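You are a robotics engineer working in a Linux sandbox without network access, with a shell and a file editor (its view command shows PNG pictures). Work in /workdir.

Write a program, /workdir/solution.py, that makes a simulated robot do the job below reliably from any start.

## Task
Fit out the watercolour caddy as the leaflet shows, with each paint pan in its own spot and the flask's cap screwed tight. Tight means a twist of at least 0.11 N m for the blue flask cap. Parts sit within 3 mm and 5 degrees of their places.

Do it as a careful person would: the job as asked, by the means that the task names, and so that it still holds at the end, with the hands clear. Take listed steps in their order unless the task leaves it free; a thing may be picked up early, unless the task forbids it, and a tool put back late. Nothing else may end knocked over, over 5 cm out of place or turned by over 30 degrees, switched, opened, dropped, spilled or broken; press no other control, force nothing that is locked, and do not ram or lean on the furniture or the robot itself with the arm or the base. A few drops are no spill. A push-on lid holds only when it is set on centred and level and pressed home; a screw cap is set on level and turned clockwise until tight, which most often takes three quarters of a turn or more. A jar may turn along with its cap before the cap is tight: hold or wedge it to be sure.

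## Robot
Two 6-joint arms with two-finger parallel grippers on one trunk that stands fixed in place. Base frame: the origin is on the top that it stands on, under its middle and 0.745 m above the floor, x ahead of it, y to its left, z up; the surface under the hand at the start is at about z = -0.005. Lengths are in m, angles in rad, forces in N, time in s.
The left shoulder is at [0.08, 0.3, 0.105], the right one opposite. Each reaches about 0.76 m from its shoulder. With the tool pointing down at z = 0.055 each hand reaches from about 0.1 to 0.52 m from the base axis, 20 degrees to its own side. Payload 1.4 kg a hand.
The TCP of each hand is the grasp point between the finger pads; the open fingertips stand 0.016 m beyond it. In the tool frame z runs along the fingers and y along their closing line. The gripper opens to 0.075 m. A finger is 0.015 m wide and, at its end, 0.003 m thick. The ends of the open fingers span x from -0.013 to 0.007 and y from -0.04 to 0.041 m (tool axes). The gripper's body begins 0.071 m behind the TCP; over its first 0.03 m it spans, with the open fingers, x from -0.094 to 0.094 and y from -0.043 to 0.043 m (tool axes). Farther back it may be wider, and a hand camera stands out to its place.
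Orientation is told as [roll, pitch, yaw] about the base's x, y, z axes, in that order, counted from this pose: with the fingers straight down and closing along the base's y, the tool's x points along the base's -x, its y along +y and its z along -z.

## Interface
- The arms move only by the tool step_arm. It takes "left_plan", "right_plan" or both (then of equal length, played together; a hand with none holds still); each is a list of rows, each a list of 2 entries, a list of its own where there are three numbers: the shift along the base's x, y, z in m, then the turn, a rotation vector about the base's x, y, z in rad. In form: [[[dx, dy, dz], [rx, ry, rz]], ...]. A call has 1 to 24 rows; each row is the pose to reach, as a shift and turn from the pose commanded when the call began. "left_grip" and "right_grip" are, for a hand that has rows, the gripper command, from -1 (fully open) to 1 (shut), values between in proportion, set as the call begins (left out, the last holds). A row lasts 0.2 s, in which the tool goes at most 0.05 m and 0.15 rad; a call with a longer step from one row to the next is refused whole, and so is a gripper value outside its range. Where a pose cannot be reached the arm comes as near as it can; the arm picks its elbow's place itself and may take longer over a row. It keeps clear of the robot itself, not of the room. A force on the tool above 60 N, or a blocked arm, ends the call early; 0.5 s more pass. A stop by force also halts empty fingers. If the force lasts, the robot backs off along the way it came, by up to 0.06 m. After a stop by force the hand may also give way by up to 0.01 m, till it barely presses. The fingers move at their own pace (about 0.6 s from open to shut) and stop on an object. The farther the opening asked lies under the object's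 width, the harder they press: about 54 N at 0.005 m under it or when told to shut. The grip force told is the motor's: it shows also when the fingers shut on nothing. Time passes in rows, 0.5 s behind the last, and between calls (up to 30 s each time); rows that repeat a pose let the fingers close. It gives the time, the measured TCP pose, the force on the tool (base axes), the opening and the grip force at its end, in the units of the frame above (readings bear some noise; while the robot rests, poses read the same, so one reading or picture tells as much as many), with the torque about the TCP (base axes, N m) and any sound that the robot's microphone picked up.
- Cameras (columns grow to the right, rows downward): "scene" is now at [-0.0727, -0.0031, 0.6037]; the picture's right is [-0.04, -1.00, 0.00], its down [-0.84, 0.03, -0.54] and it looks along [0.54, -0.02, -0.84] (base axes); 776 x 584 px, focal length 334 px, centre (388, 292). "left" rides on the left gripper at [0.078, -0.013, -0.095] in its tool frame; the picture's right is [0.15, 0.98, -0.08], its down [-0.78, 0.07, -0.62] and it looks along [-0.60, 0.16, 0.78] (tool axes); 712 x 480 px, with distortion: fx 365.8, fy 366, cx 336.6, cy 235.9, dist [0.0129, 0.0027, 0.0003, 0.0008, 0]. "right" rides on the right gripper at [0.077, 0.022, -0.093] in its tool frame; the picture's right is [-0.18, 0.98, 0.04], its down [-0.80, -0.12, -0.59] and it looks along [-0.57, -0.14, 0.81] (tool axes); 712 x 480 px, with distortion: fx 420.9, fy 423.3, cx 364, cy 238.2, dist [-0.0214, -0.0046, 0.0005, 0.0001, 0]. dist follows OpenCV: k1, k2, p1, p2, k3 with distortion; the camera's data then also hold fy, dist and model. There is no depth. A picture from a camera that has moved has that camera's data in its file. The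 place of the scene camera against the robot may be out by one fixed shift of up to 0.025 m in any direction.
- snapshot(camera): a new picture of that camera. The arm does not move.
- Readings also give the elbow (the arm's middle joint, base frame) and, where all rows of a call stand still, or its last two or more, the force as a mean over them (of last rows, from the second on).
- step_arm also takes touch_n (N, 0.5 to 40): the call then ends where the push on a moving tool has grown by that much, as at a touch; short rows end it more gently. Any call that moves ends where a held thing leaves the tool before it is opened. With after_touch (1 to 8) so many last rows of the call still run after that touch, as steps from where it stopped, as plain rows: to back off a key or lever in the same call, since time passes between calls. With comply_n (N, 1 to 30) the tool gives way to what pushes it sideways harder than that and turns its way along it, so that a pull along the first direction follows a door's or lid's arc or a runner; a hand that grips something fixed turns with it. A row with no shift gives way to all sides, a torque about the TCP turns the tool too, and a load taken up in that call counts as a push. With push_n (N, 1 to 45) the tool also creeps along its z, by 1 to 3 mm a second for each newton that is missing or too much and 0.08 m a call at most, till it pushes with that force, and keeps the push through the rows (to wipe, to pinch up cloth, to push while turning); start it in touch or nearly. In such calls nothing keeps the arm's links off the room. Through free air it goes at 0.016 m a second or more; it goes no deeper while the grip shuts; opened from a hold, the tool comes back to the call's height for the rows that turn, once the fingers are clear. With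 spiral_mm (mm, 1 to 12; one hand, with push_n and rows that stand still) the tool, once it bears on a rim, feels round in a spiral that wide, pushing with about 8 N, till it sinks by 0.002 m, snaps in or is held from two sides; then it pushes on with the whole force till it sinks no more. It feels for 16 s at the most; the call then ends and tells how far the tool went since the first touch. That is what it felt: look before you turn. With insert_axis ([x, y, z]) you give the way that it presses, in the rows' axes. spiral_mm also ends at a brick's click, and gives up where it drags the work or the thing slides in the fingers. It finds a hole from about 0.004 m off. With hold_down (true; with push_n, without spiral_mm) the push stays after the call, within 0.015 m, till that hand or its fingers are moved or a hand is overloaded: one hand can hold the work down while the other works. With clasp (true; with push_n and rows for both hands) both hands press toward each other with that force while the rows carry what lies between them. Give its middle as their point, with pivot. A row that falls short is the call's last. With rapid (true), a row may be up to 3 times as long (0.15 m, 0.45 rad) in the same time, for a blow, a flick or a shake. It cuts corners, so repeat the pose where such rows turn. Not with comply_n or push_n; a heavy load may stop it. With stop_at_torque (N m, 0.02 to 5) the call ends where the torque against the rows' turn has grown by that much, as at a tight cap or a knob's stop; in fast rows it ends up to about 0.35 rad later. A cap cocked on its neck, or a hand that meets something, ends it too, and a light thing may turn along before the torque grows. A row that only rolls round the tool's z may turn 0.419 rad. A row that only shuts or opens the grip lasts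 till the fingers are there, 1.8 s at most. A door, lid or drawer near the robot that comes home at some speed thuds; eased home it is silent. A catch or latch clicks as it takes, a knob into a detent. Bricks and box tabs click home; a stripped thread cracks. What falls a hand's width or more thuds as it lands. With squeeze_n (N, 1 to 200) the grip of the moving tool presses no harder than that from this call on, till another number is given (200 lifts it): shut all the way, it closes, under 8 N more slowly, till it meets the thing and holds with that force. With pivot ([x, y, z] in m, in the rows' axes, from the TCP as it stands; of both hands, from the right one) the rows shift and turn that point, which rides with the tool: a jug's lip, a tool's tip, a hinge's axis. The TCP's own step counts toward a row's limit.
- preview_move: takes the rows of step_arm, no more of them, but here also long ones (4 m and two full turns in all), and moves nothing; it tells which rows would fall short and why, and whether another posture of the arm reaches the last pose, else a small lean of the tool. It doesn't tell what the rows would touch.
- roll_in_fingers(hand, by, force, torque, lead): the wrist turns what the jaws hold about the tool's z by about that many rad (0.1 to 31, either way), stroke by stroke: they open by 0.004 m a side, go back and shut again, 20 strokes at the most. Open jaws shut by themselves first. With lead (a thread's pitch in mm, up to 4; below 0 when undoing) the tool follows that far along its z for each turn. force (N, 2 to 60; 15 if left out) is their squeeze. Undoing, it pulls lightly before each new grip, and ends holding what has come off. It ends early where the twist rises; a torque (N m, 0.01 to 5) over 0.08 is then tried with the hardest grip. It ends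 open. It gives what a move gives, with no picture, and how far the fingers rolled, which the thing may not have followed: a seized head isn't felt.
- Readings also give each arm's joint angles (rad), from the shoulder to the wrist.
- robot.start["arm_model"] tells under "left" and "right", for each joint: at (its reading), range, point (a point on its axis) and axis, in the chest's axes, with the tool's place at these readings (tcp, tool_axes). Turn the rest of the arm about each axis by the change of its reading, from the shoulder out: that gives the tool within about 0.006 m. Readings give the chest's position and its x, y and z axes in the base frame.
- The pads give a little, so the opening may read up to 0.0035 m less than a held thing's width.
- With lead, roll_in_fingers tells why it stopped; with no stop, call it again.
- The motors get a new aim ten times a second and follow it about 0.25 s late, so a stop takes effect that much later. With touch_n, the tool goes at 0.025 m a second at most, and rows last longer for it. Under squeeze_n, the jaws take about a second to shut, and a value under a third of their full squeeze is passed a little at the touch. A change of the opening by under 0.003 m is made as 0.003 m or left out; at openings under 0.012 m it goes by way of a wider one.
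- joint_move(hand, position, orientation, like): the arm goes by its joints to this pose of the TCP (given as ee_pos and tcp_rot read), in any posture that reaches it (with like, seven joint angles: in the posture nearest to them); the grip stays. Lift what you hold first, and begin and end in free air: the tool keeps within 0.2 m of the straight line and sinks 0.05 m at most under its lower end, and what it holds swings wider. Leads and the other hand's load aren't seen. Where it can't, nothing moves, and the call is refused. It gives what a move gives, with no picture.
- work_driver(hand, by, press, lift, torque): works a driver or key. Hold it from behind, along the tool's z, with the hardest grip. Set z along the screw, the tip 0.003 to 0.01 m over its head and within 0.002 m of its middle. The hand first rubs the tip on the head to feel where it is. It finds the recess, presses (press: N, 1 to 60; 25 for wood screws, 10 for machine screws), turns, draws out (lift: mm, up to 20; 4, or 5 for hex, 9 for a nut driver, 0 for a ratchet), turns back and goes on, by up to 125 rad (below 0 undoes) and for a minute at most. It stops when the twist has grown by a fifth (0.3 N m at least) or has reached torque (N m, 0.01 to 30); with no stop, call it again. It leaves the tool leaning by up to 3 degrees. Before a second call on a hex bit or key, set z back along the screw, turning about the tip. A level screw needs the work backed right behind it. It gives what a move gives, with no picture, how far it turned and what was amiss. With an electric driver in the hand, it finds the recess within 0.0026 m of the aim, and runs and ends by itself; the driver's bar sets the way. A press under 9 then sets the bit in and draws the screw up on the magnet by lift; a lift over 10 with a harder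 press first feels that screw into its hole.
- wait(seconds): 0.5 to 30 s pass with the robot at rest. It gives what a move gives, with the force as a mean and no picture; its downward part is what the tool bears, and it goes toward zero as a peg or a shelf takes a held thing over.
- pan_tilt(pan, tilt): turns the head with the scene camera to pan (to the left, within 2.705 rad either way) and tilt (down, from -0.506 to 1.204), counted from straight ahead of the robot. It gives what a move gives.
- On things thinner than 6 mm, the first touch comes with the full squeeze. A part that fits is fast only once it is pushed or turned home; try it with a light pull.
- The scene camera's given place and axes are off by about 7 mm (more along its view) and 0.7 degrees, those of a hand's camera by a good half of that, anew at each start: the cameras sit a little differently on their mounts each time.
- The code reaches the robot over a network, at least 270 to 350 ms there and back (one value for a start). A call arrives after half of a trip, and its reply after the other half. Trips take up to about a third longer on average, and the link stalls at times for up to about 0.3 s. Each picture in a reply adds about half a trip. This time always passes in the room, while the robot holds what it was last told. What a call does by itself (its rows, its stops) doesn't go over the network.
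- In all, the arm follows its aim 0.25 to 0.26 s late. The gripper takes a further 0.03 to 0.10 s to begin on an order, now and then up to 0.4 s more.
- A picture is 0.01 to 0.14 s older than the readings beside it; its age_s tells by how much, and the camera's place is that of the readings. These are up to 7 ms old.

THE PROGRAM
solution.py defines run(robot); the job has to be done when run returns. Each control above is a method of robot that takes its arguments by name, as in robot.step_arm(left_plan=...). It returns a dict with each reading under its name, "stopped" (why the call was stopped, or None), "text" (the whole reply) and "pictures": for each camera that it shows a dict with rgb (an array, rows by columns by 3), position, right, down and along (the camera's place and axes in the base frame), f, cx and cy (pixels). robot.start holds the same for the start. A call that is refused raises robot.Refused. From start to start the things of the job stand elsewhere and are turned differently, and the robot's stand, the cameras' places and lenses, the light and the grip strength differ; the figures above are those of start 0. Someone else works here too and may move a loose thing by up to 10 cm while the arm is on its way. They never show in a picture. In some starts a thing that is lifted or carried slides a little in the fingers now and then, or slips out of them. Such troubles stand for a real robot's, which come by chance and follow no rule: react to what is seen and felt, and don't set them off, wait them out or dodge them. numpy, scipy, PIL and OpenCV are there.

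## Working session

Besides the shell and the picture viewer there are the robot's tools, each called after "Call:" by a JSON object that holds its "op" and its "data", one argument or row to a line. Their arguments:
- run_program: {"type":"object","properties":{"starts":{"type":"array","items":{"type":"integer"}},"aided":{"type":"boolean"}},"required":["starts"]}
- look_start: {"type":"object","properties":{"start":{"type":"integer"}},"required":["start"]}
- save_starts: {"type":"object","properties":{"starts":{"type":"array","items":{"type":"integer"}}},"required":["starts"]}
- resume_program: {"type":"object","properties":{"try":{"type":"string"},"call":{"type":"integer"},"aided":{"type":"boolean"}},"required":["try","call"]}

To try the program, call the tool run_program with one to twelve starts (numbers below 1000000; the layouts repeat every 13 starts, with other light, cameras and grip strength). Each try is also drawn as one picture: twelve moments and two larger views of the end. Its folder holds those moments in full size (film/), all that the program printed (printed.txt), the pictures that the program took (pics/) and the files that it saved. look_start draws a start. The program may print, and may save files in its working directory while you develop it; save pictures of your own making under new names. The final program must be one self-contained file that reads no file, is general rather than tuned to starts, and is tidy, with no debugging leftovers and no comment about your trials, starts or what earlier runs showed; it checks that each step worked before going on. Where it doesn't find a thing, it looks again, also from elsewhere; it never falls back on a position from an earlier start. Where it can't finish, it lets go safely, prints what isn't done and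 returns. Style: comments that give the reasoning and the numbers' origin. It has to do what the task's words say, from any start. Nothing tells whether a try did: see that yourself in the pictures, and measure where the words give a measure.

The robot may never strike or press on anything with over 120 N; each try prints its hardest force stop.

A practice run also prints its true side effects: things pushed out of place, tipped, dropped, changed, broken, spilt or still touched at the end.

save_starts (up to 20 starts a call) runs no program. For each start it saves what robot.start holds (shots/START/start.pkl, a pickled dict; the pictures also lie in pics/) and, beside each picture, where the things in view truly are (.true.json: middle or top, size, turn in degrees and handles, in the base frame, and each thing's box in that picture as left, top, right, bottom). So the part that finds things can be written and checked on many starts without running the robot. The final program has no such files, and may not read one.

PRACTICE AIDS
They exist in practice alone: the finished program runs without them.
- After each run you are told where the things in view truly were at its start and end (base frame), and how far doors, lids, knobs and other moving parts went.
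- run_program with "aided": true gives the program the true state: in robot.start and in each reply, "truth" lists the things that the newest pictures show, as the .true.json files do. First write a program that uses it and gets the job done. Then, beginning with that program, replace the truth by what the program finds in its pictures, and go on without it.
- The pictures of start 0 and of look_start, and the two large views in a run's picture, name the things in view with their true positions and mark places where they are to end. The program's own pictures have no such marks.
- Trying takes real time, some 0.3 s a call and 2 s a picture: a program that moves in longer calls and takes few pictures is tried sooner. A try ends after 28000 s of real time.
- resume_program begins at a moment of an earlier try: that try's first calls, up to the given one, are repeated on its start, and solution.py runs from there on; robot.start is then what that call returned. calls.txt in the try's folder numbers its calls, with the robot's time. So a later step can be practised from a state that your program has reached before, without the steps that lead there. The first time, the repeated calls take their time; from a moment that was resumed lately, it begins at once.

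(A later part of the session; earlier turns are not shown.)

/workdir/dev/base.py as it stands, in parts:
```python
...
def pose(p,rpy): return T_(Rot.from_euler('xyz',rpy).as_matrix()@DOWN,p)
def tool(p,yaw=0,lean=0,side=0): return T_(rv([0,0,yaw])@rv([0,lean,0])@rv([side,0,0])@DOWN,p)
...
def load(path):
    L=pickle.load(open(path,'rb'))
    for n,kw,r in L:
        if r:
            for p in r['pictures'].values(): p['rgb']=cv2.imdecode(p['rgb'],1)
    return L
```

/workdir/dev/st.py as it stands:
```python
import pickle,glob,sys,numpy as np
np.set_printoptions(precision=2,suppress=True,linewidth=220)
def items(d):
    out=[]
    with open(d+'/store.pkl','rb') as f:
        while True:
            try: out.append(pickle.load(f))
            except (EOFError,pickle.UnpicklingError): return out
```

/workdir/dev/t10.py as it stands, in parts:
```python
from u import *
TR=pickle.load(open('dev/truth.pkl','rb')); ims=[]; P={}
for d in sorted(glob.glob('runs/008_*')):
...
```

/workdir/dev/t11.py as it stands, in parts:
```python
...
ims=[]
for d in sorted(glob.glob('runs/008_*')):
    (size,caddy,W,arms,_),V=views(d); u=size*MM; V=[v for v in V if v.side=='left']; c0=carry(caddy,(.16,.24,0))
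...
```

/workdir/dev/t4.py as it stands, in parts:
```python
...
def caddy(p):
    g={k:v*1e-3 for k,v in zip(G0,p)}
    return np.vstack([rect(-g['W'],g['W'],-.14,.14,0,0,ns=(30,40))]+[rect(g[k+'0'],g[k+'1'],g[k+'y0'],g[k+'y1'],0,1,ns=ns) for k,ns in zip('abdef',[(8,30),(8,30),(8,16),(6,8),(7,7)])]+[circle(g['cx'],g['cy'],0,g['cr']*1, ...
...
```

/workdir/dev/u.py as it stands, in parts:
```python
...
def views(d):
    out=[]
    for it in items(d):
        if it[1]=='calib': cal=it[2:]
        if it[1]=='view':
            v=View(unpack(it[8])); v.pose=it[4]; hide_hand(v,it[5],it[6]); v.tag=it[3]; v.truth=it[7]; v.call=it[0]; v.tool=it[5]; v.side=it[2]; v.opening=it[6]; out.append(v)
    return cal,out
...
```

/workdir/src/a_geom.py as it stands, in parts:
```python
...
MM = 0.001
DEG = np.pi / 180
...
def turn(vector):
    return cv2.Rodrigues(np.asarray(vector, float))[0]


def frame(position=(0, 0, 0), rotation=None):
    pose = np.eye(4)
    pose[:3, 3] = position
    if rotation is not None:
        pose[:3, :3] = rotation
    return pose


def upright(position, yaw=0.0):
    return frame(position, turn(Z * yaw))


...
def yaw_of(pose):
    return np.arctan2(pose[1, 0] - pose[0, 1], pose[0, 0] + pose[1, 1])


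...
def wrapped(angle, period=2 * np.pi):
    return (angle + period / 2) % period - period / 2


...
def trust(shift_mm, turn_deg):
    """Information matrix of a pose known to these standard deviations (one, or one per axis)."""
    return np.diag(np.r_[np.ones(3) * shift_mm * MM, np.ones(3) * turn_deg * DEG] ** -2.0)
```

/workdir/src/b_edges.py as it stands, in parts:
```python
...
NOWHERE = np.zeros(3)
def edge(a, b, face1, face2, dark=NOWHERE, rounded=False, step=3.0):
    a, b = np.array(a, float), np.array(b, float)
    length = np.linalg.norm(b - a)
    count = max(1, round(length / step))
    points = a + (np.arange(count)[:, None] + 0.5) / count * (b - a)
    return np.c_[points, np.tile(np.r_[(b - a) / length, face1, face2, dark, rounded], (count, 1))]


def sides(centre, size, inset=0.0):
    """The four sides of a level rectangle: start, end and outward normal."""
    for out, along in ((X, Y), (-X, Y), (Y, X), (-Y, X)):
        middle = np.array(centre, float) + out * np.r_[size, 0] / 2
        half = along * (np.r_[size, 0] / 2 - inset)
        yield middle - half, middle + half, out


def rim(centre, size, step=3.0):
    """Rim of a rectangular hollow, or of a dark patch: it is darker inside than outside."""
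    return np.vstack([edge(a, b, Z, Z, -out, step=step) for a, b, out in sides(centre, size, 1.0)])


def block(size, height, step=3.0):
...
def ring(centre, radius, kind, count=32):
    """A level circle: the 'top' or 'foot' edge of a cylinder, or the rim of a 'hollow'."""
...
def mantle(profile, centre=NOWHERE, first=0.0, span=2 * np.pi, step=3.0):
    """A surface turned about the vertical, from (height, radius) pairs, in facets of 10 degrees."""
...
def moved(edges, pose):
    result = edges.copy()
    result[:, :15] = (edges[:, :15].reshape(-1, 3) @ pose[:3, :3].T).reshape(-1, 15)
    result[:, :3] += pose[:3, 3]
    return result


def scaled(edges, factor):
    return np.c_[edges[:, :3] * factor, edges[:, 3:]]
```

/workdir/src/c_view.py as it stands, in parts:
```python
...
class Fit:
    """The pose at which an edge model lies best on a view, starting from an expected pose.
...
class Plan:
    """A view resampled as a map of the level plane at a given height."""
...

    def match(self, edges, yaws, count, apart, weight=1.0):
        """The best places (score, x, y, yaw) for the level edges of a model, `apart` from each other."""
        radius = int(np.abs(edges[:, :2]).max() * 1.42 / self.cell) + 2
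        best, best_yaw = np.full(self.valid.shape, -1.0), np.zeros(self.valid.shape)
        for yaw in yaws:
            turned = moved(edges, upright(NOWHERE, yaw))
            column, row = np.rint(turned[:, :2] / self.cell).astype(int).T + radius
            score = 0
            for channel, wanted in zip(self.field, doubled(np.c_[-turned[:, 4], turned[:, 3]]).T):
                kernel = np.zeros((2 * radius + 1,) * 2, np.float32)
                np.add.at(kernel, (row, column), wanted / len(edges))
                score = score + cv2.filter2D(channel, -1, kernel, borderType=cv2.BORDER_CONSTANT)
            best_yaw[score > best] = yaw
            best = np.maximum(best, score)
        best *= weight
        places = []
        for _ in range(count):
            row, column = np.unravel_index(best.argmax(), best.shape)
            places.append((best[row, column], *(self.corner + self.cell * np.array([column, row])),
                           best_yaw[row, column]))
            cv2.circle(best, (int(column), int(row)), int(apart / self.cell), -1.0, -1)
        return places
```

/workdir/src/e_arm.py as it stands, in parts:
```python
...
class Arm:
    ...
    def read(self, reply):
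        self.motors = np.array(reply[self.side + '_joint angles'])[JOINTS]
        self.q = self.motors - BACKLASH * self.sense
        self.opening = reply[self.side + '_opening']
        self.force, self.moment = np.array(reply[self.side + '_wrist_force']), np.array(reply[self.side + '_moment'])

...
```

View /workdir/v/a.jpg

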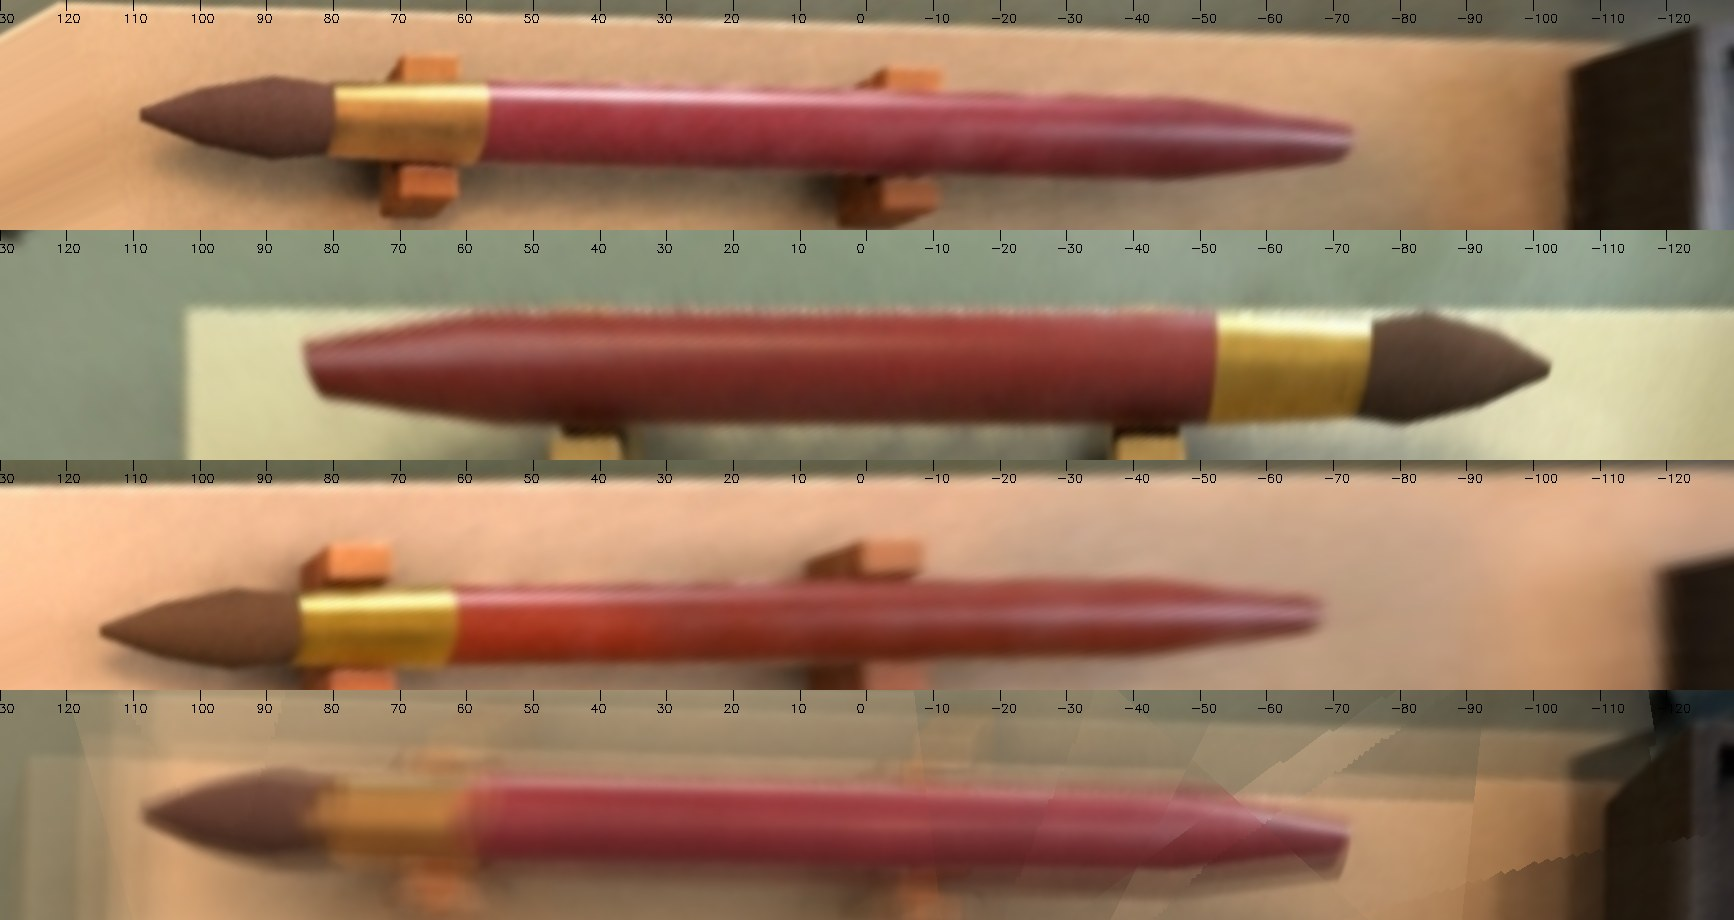

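```bash
cd /workdir && cat >> src/d_parts.py <<'E'
CELL_PITCH, CELL_DEPTH = 26.04, 7.0
BRUSH_PROFILE = [(-90, 0.9), (-80, 4.3), (-70, 6.0), (-62, 5.3), (-38, 6.0), (66, 6.0), (90, 2.6)]


def outline(size, height, step=3.0):
    return np.vstack([edge(a, b, Z, Z, step=step) for a, b, _ in sides((0, 0, height), size, 2.0)])


def part_edges(name):
    """A part's edge model, and the height of those of its edges that it is searched by."""
    if name == 'rack':
        cells = [rim((0, (i - 2.5) * CELL_PITCH, G['rh']), (G['rx'], G['ry']), 4) for i in range(6)]
        return np.vstack([block((40, 160), G['rh'], 4)] + cells), G['rh']
    if name == 'pan':
        return np.vstack([block((32, 21), G['ph'], 2.7), rim((0, 0, G['pp']), (G['px'], G['py']), 2.7)]), 15
    if name == 'eraser':
        return block((G['ex'], G['ey']), G['eh'], 2.7), G['eh']
    if name == 'dish':
        wells = [ring((0, y * G['dy'], G['dh']), G['dr'], 'hollow') for y in (-1, 1)]
        return np.vstack([block((40, 76), G['dh'], 2.7)] + wells), G['dh']
    if name == 'cap':
        return np.vstack([ring((0, 0, G['kh']), G['kr'], 'top'), ring(NOWHERE, G['kf'], 'foot'), mantle([(2, 12), (14, 12)])]), G['kh']
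    if name == 'cup':
        # Its shiny wall mirrors the board and hardly shows against it, so it has few samples.
        return np.vstack([ring((0, 0, G['ch']), G['cr'], 'top', 40), ring((0, 0, G['cih']), G['ci'], 'hollow', 48),
                          ring(NOWHERE, 22, 'foot', 16), mantle([(8, 22), (35, 22)], step=4.5)]), G['ch']
    if name == 'flask':
        corners = [mantle([(14, 2.5), (50, 2.5)], turn(Z * k * np.pi / 2) @ (G['fc'], G['fc'], 0), k * np.pi / 2, np.pi / 2, 4)
                   for k in range(4)]
        return np.vstack([outline((G['fw'], G['fw']), G['fh'], 2.2), ring((0, 0, G['nh']), G['nr'], 'top', 20),
                          mantle([(56, G['nm']), (62, G['nm'])], step=2)] + corners), G['fh']
    bands = [ring((0, 0, y), radius, 'foot', 20) for y, radius in ((G['b1'], 5.3), (G['b2'], 6.0), (G['b3'], 2.6))]
    return moved(np.vstack([mantle(BRUSH_PROFILE)] + bands), frame(6 * Z, turn(-X * np.pi / 2))), 6


G = dict(rh=15.6, rx=33.25, ry=21.9, ph=14.8, pp=15.3, px=29.6, py=18.4, ex=26, ey=40, eh=17.3, dy=18.2, dh=17.2, dr=15.4, kh=16, kr=12, kf=12,
         ch=37.2, cr=21.8, cih=37.5, ci=19.3, fc=14.5, fw=33.4, fh=53, nh=63.7, nr=5.8, nm=6.1, b1=-62, b2=-38, b3=90)


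class Kind:
    """A sort of part, in metres at this start's size."""

    # How many there are, box, degrees after which it looks the same (0 if round), depth of its
    # seat, and height of the fingertips over its foot: they must stay above the seat's rim.
    TABLE = {'rack': (2, (40, 160, 16), 180, 6, 8.0), 'pan': (12, (32, 21, 16), 180, CELL_DEPTH, 8.5),
             'flask': (1, (34, 34, 64), 90, 12, 32), 'cap': (1, (24, 24, 16), 0, 9, 4.0),
             'eraser': (1, (26, 40, 18), 180, 6, 8.5), 'dish': (1, (40, 76, 18), 180, 6, 8.5),
             'cup': (1, (44, 44, 38), 0, 10, 18), 'brush': (1, (12, 180, 12), 360, 9, 0.5)}

    def __init__(self, name, unit):
        self.name = name
        self.count, box, period, depth, tips = self.TABLE[name]
        self.box, self.period, self.depth, self.tips = np.array(box) * unit, period * DEG, depth * unit, tips * unit
        edges, level = part_edges(name)
        flat = (np.abs(edges[:, 2] - level) < 0.9) & (np.abs(edges[:, 5]) < 0.1)
        self.edges, self.outline, self.level = scaled(edges, unit), scaled(edges[flat], unit), level * unit
E
cat > src/g_find.py <<'E'
# ---------------------------------------------------------------- finding parts

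# How well a calibrated arm knows the level of a thing that stands on the board or the caddy.
STANDING = trust((15, 15, 2), (0.7, 0.7, 20))


def candidates(view, kind, centre, half, count, yaws=None):
    """Rough poses at which a part's outline lies on picture edges, near `centre` and at its height."""
    long = kind.box.max() > 0.1
    cell = (2 if long else 1) * MM
    if yaws is None:
        # Between two yaws the ends move by about two cells.
        yaws = np.arange(0, min(kind.period, np.pi) or 1e-3, 4 * cell / kind.box[:2].max())
    plan = Plan(view, centre, half + kind.box[:2].max() * 0.6, centre[2] + kind.level, cell)
    poses = [upright((x, y, centre[2]), yaw) for score, x, y, yaw in plan.match(kind.outline, yaws, count, 12 * MM, half)
             if score > 0.22]
    if kind.period > np.pi:
        poses = [pose @ upright(Y * shift * MM, yaw) for pose in poses for yaw in (0, np.pi) for shift in (-4, 0, 4)]
    return poses
E
python3 - <<'E'
s=open('/workdir/src/c_view.py').read()
s=s.replace("def match(self, edges, yaws, count, apart, weight=1.0):","def match(self, edges, yaws, count, apart, within=1.0):")
s=s.replace('''for the level edges of a model, `apart` from each other."""''','''for a model's level edges, `within` of the map's middle."""''')
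s=s.replace("""        best *= weight
""","""        rows, columns = np.indices(best.shape)
        best[np.hypot(rows - best.shape[0] / 2, columns - best.shape[1] / 2) * self.cell > within] = -1
""")
open('/workdir/src/c_view.py','w').write(s)
E
cat > dev/t12.py <<'E'
from u import *
import time
TR=pickle.load(open('dev/truth.pkl','rb')); OBS={}
for d in sorted(glob.glob('runs/008_*')):
    (size,caddy,W,arms,_),V=views(d); u=size*MM
    for name in Kind.TABLE:
        k=Kind(name,u); F=[]; t=time.time()
        for v in V:
            for p in candidates(v,k,v.tool[:3,3]*(1,1,0),.16,10 if name=='pan' else 3):
                f=Fit(v,k.edges,p,STANDING)
                if f.seen>.6: F.append((f,v))
        F.sort(key=lambda o:-o[0].quality); C=[]
        for f,v in F:
            for c in C:
                if np.linalg.norm(c[0][0].pose[:2,3]-f.pose[:2,3])<.006 and (not k.period or abs(wrapped(yaw_of(f.pose)-yaw_of(c[0][0].pose),k.period))<.1):
                    if all(o[1] is not v for o in c): c.append((f,v))
                    break
            else: C.append([(f,v)])
        C.sort(key=lambda c:-sum(o[0].quality**3 for o in c)); good=C[:k.count]; bad=[o[0].quality for c in C[k.count:] for o in c]
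        q=[o[0].quality for c in good for o in c]; sp=np.vstack([np.array([o[0].pose[:3,3] for o in c])-np.mean([o[0].pose[:3,3] for o in c],0)*(1,1,0) for c in good])*1e3
        print(d[-2:],name.ljust(6),'n',len(q),'q',np.percentile(q,[0,25,50,100]),'worst best %.2f'%min(c[0][0].quality for c in good),'false',np.sort(bad)[::-1][:3],'spread',sp.std(0),'z %.1f'%sp[:,2].mean(),'t %.2f'%((time.time()-t)/len(V)))
        OBS.setdefault(name,[]).extend((d,V.index(v),f.pose,u) for c in good for f,v in c)
pickle.dump(OBS,open('dev/obs.pkl','wb'))
E
python3 dev/t12.py
```

```text
28 rack   n 17 q [0.53 0.74 0.79 0.91] worst best 0.82 false [0.75 0.72 0.72] spread [1.28 0.71 0.82] z -1.3 t 0.42
28 pan    n 79 q [0.35 0.6  0.82 0.98] worst best 0.59 false [0.67 0.63 0.6 ] spread [1.19 1.41 1.99] z -0.9 t 0.37
28 flask  n 7 q [0.43 0.5  0.54 0.85] worst best 0.85 false [0.66 0.63 0.63] spread [2.46 1.59 1.5 ] z -3.7 t 0.20
28 cap    n 11 q [0.45 0.52 0.6  0.97] worst best 0.97 false [0.53 0.51 0.51] spread [1.3  1.26 0.82] z 0.9 t 0.03
28 eraser n 7 q [0.63 0.67 0.69 0.92] worst best 0.92 false [0.86 0.85 0.82] spread [1.81 1.27 1.13] z -2.3 t 0.50
28 dish   n 5 q [0.9  0.91 0.93 0.97] worst best 0.97 false [0.57 0.56 0.53] spread [1.03 0.96 0.44] z 0.9 t 0.67
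28 cup    n 6 q [0.71 0.73 0.78 0.81] worst best 0.81 false [0.36 0.35 0.34] spread [1.5  1.14 0.69] z -0.8 t 0.04
28 brush  n 5 q [0.44 0.73 0.74 0.85] worst best 0.85 false [0.83 0.81 0.78] spread [2.   1.86 1.54] z 0.9 t 0.57
30 rack   n 23 q [0.64 0.73 0.79 0.96] worst best 0.90 false [0.84 0.82 0.79] spread [0.67 0.93 1.13] z -2.2 t 0.32
30 pan    n 93 q [0.39 0.55 0.74 0.99] worst best 0.54 false [0.82 0.78 0.73] spread [1.05 1.61 2.22] z -0.8 t 0.30
30 flask  n 4 q [0.61 0.67 0.71 0.74] worst best 0.74 false [0.64 0.63 0.62] spread [1.92 0.72 2.08] z -6.2 t 0.16
30 cap    n 11 q [0.56 0.67 0.72 0.95] worst best 0.95 false [0.65 0.55 0.5 ] spread [1.31 0.87 0.84] z 0.7 t 0.03
30 eraser n 4 q [0.66 0.72 0.76 0.82] worst best 0.82 false [0.82 0.79 0.78] spread [0.61 2.01 0.48] z -3.6 t 0.39
30 dish   n 7 q [0.84 0.87 0.93 0.96] worst best 0.96 false [0.64 0.59 0.57] spread [0.24 0.56 0.45] z 0.3 t 0.61
30 cup    n 6 q [0.75 0.76 0.78 0.79] worst best 0.79 false [0.36 0.35 0.33] spread [0.73 0.68 0.73] z -1.1 t 0.04
30 brush  n 5 q [0.34 0.67 0.68 0.75] worst best 0.75 false [0.81 0.81 0.8 ] spread [3.28 2.12 1.07] z 0.9 t 0.48
33 rack   n 17 q [0.42 0.72 0.78 0.98] worst best 0.89 false [0.78 0.65 0.61] spread [1.65 0.96 1.42] z -3.2 t 0.35
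33 pan    n 50 q [0.32 0.55 0.75 0.98] worst best 0.57 false [0.86 0.83 0.8 ] spread [1.46 1.45 2.34] z -1.5 t 0.31
33 flask  n 9 q [0.43 0.47 0.5  0.69] worst best 0.69 false [0.61 0.59 0.59] spread [2.01 1.81 2.95] z -3.9 t 0.16
33 cap    n 7 q [0.62 0.69 0.71 0.85] worst best 0.85 false [0.5  0.48 0.46] spread [2.11 1.65 0.62] z 0.9 t 0.03
33 eraser n 11 q [0.55 0.63 0.69 0.75] worst best 0.75 false [0.89 0.75 0.71] spread [1.72 2.35 1.89] z -4.4 t 0.40
33 dish   n 4 q [0.87 0.91 0.92 0.94] worst best 0.94 false [0.58 0.56 0.55] spread [0.8  0.53 0.59] z -0.2 t 0.63
33 cup    n 7 q [0.68 0.77 0.79 0.85] worst best 0.85 false [0.38 0.37 0.35] spread [1.6  1.08 0.95] z -1.8 t 0.04
33 brush  n 1 q [0.85 0.85 0.85 0.85] worst best 0.85 false [0.72 0.66 0.64] spread [0. 0. 0.] z 1.0 t 0.51
```

```bash
cd /workdir; ls -la . src dev runs shots | head -120; wc -l src/* dev/*.py
```

```text
.:
total 76
drwxr-xr-x  9 agent agent  4096 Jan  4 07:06 .
drwxr-xr-x 22 root  root   4096 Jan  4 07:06 ..
drwxr-xr-x  2 agent agent  4096 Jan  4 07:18 dev
drwxr-xr-x  2 agent agent  4096 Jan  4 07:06 pics
drwxr-xr-x 23 agent agent  4096 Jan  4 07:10 runs
drwxr-xr-x 22 agent agent  4096 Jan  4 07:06 shots
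-rw-r--r--  1 agent agent 39609 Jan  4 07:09 solution.py
drwxr-xr-x  2 agent agent  4096 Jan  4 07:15 src
drwxr-xr-x  3 agent agent  4096 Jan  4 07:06 start0
drwxr-xr-x  2 agent agent  4096 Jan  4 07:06 v

dev:
total 672
drwxr-xr-x 2 agent agent   4096 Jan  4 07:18 .
drwxr-xr-x 9 agent agent   4096 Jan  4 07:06 ..
-rw-r--r-- 1 agent agent    543 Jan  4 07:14 P.pkl
-rw-r--r-- 1 agent agent   3882 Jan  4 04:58 base.py
-rw-r--r-- 1 agent agent    478 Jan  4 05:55 build.py
-rw-r--r-- 1 agent agent 464471 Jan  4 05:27 cad.pkl
-rw-r--r-- 1 agent agent   1351 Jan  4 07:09 dbg.py
-rw-r--r-- 1 agent agent    857 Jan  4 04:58 e1.py
-rw-r--r-- 1 agent agent   2074 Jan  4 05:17 e2.py
-rw-r--r-- 1 agent agent   2540 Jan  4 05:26 fing.pkl
-rw-r--r-- 1 agent agent    827 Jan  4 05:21 mont.py
-rw-r--r-- 1 agent agent  67887 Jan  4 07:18 obs.pkl
-rw-r--r-- 1 agent agent    291 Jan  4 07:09 st.py
-rw-r--r-- 1 agent agent    892 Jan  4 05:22 t1.py
-rw-r--r-- 1 agent agent    869 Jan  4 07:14 t10.py
-rw-r--r-- 1 agent agent   1394 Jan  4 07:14 t11.py
-rw-r--r-- 1 agent agent   1503 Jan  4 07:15 t12.py
-rw-r--r-- 1 agent agent   1216 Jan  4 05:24 t2.py
-rw-r--r-- 1 agent agent   3500 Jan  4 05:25 t3.py
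-rw-r--r-- 1 agent agent   2536 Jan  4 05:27 t4.py
-rw-r--r-- 1 agent agent   1748 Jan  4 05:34 t5.py
-rw-r--r-- 1 agent agent   1057 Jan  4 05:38 t6.py
-rw-r--r-- 1 agent agent   5632 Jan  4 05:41 t7.py
-rw-r--r-- 1 agent agent   1523 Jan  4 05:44 t8.py
-rw-r--r-- 1 agent agent   1814 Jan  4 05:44 t9.py
-rw-r--r-- 1 agent agent  35447 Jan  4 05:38 truth.pkl
-rw-r--r-- 1 agent agent   1445 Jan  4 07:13 u.py
-rw-r--r-- 1 agent agent   6547 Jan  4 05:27 vis0.py
-rw-r--r-- 1 agent agent   2494 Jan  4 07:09 x1.py

runs:
total 92
drwxr-xr-x 23 agent agent 4096 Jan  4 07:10 .
drwxr-xr-x  9 agent agent 4096 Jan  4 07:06 ..
drwxr-xr-x  3 agent agent 4096 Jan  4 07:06 002_start1
drwxr-xr-x  2 agent agent 4096 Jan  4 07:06 003_start3
drwxr-xr-x  2 agent agent 4096 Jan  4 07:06 004_start3
drwxr-xr-x  2 agent agent 4096 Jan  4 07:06 004_start4
drwxr-xr-x  2 agent agent 4096 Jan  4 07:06 005_start13
drwxr-xr-x  2 agent agent 4096 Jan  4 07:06 005_start14
drwxr-xr-x  2 agent agent 4096 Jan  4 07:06 005_start16
drwxr-xr-x  2 agent agent 4096 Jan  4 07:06 005_start19
drwxr-xr-x  2 agent agent 4096 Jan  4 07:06 005_start23
drwxr-xr-x  2 agent agent 4096 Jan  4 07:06 005_start25
drwxr-xr-x  2 agent agent 4096 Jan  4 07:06 006_start26
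drwxr-xr-x  2 agent agent 4096 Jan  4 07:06 006_start27
drwxr-xr-x  2 agent agent 4096 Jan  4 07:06 006_start32
drwxr-xr-x  2 agent agent 4096 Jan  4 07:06 006_start35
drwxr-xr-x  2 agent agent 4096 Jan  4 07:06 007_start26
drwxr-xr-x  2 agent agent 4096 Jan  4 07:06 007_start27
drwxr-xr-x  2 agent agent 4096 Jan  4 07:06 007_start32
drwxr-xr-x  2 agent agent 4096 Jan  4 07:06 007_start35
drwxr-xr-x  4 agent agent 4096 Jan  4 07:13 008_start28
drwxr-xr-x  4 agent agent 4096 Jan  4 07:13 008_start30
drwxr-xr-x  4 agent agent 4096 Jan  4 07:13 008_start33

shots:
total 88
drwxr-xr-x 22 agent agent 4096 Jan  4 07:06 .
drwxr-xr-x  9 agent agent 4096 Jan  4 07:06 ..
drwxr-xr-x  3 agent agent 4096 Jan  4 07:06 0
drwxr-xr-x  3 agent agent 4096 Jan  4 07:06 1
drwxr-xr-x  3 agent agent 4096 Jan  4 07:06 10
drwxr-xr-x  3 agent agent 4096 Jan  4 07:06 11
drwxr-xr-x  3 agent agent 4096 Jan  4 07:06 12
drwxr-xr-x  3 agent agent 4096 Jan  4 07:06 13
drwxr-xr-x  3 agent agent 4096 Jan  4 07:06 14
drwxr-xr-x  3 agent agent 4096 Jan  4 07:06 15
drwxr-xr-x  3 agent agent 4096 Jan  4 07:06 16
drwxr-xr-x  3 agent agent 4096 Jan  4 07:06 17
drwxr-xr-x  3 agent agent 4096 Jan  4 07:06 18
drwxr-xr-x  3 agent agent 4096 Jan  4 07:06 19
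drwxr-xr-x  3 agent agent 4096 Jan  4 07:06 2
drwxr-xr-x  3 agent agent 4096 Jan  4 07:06 3
drwxr-xr-x  3 agent agent 4096 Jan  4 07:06 4
drwxr-xr-x  3 agent agent 4096 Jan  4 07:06 5
drwxr-xr-x  3 agent agent 4096 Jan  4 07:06 6
drwxr-xr-x  3 agent agent 4096 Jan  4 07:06 7
drwxr-xr-x  3 agent agent 4096 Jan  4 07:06 8
drwxr-xr-x  3 agent agent 4096 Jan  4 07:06 9

src:
total 60
drwxr-xr-x 2 agent agent  4096 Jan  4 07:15 .
drwxr-xr-x 9 agent agent  4096 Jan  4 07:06 ..
-rw-r--r-- 1 agent agent  2155 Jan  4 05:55 a_geom.py
-rw-r--r-- 1 agent agent  3249 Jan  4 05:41 b_edges.py
-rw-r--r-- 1 agent agent 11072 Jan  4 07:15 c_view.py
-rw-r--r-- 1 agent agent  6032 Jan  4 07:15 d_parts.py
-rw-r--r-- 1 agent agent  9872 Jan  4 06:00 e_arm.py
-rw-r--r-- 1 agent agent  6978 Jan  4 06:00 f_calib.py
-rw-r--r-- 1 agent agent  1037 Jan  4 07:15 g_find.py
   85 src/a_geom.py
   72 src/b_edges.py
  201 src/c_view.py
  102 src/d_parts.py
  179 src/e_arm.py
  128 src/f_calib.py
   19 src/g_find.py
   76 dev/base.py
    8 dev/build.py
   23 dev/dbg.py
   17 dev/e1.py
   35 dev/e2.py
   14 dev/mont.py
    8 dev/st.py
   18 dev/t1.py
   11 dev/t10.py
   22 dev/t11.py
   23 dev/t12.py
   18 dev/t2.py
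   61 dev/t3.py
   36 dev/t4.py
   26 dev/t5.py
   16 dev/t6.py
   75 dev/t7.py
   27 dev/t8.py
   23 dev/t9.py
   25 dev/u.py
  103 dev/vis0.py
   34 dev/x1.py
 1485 total
```

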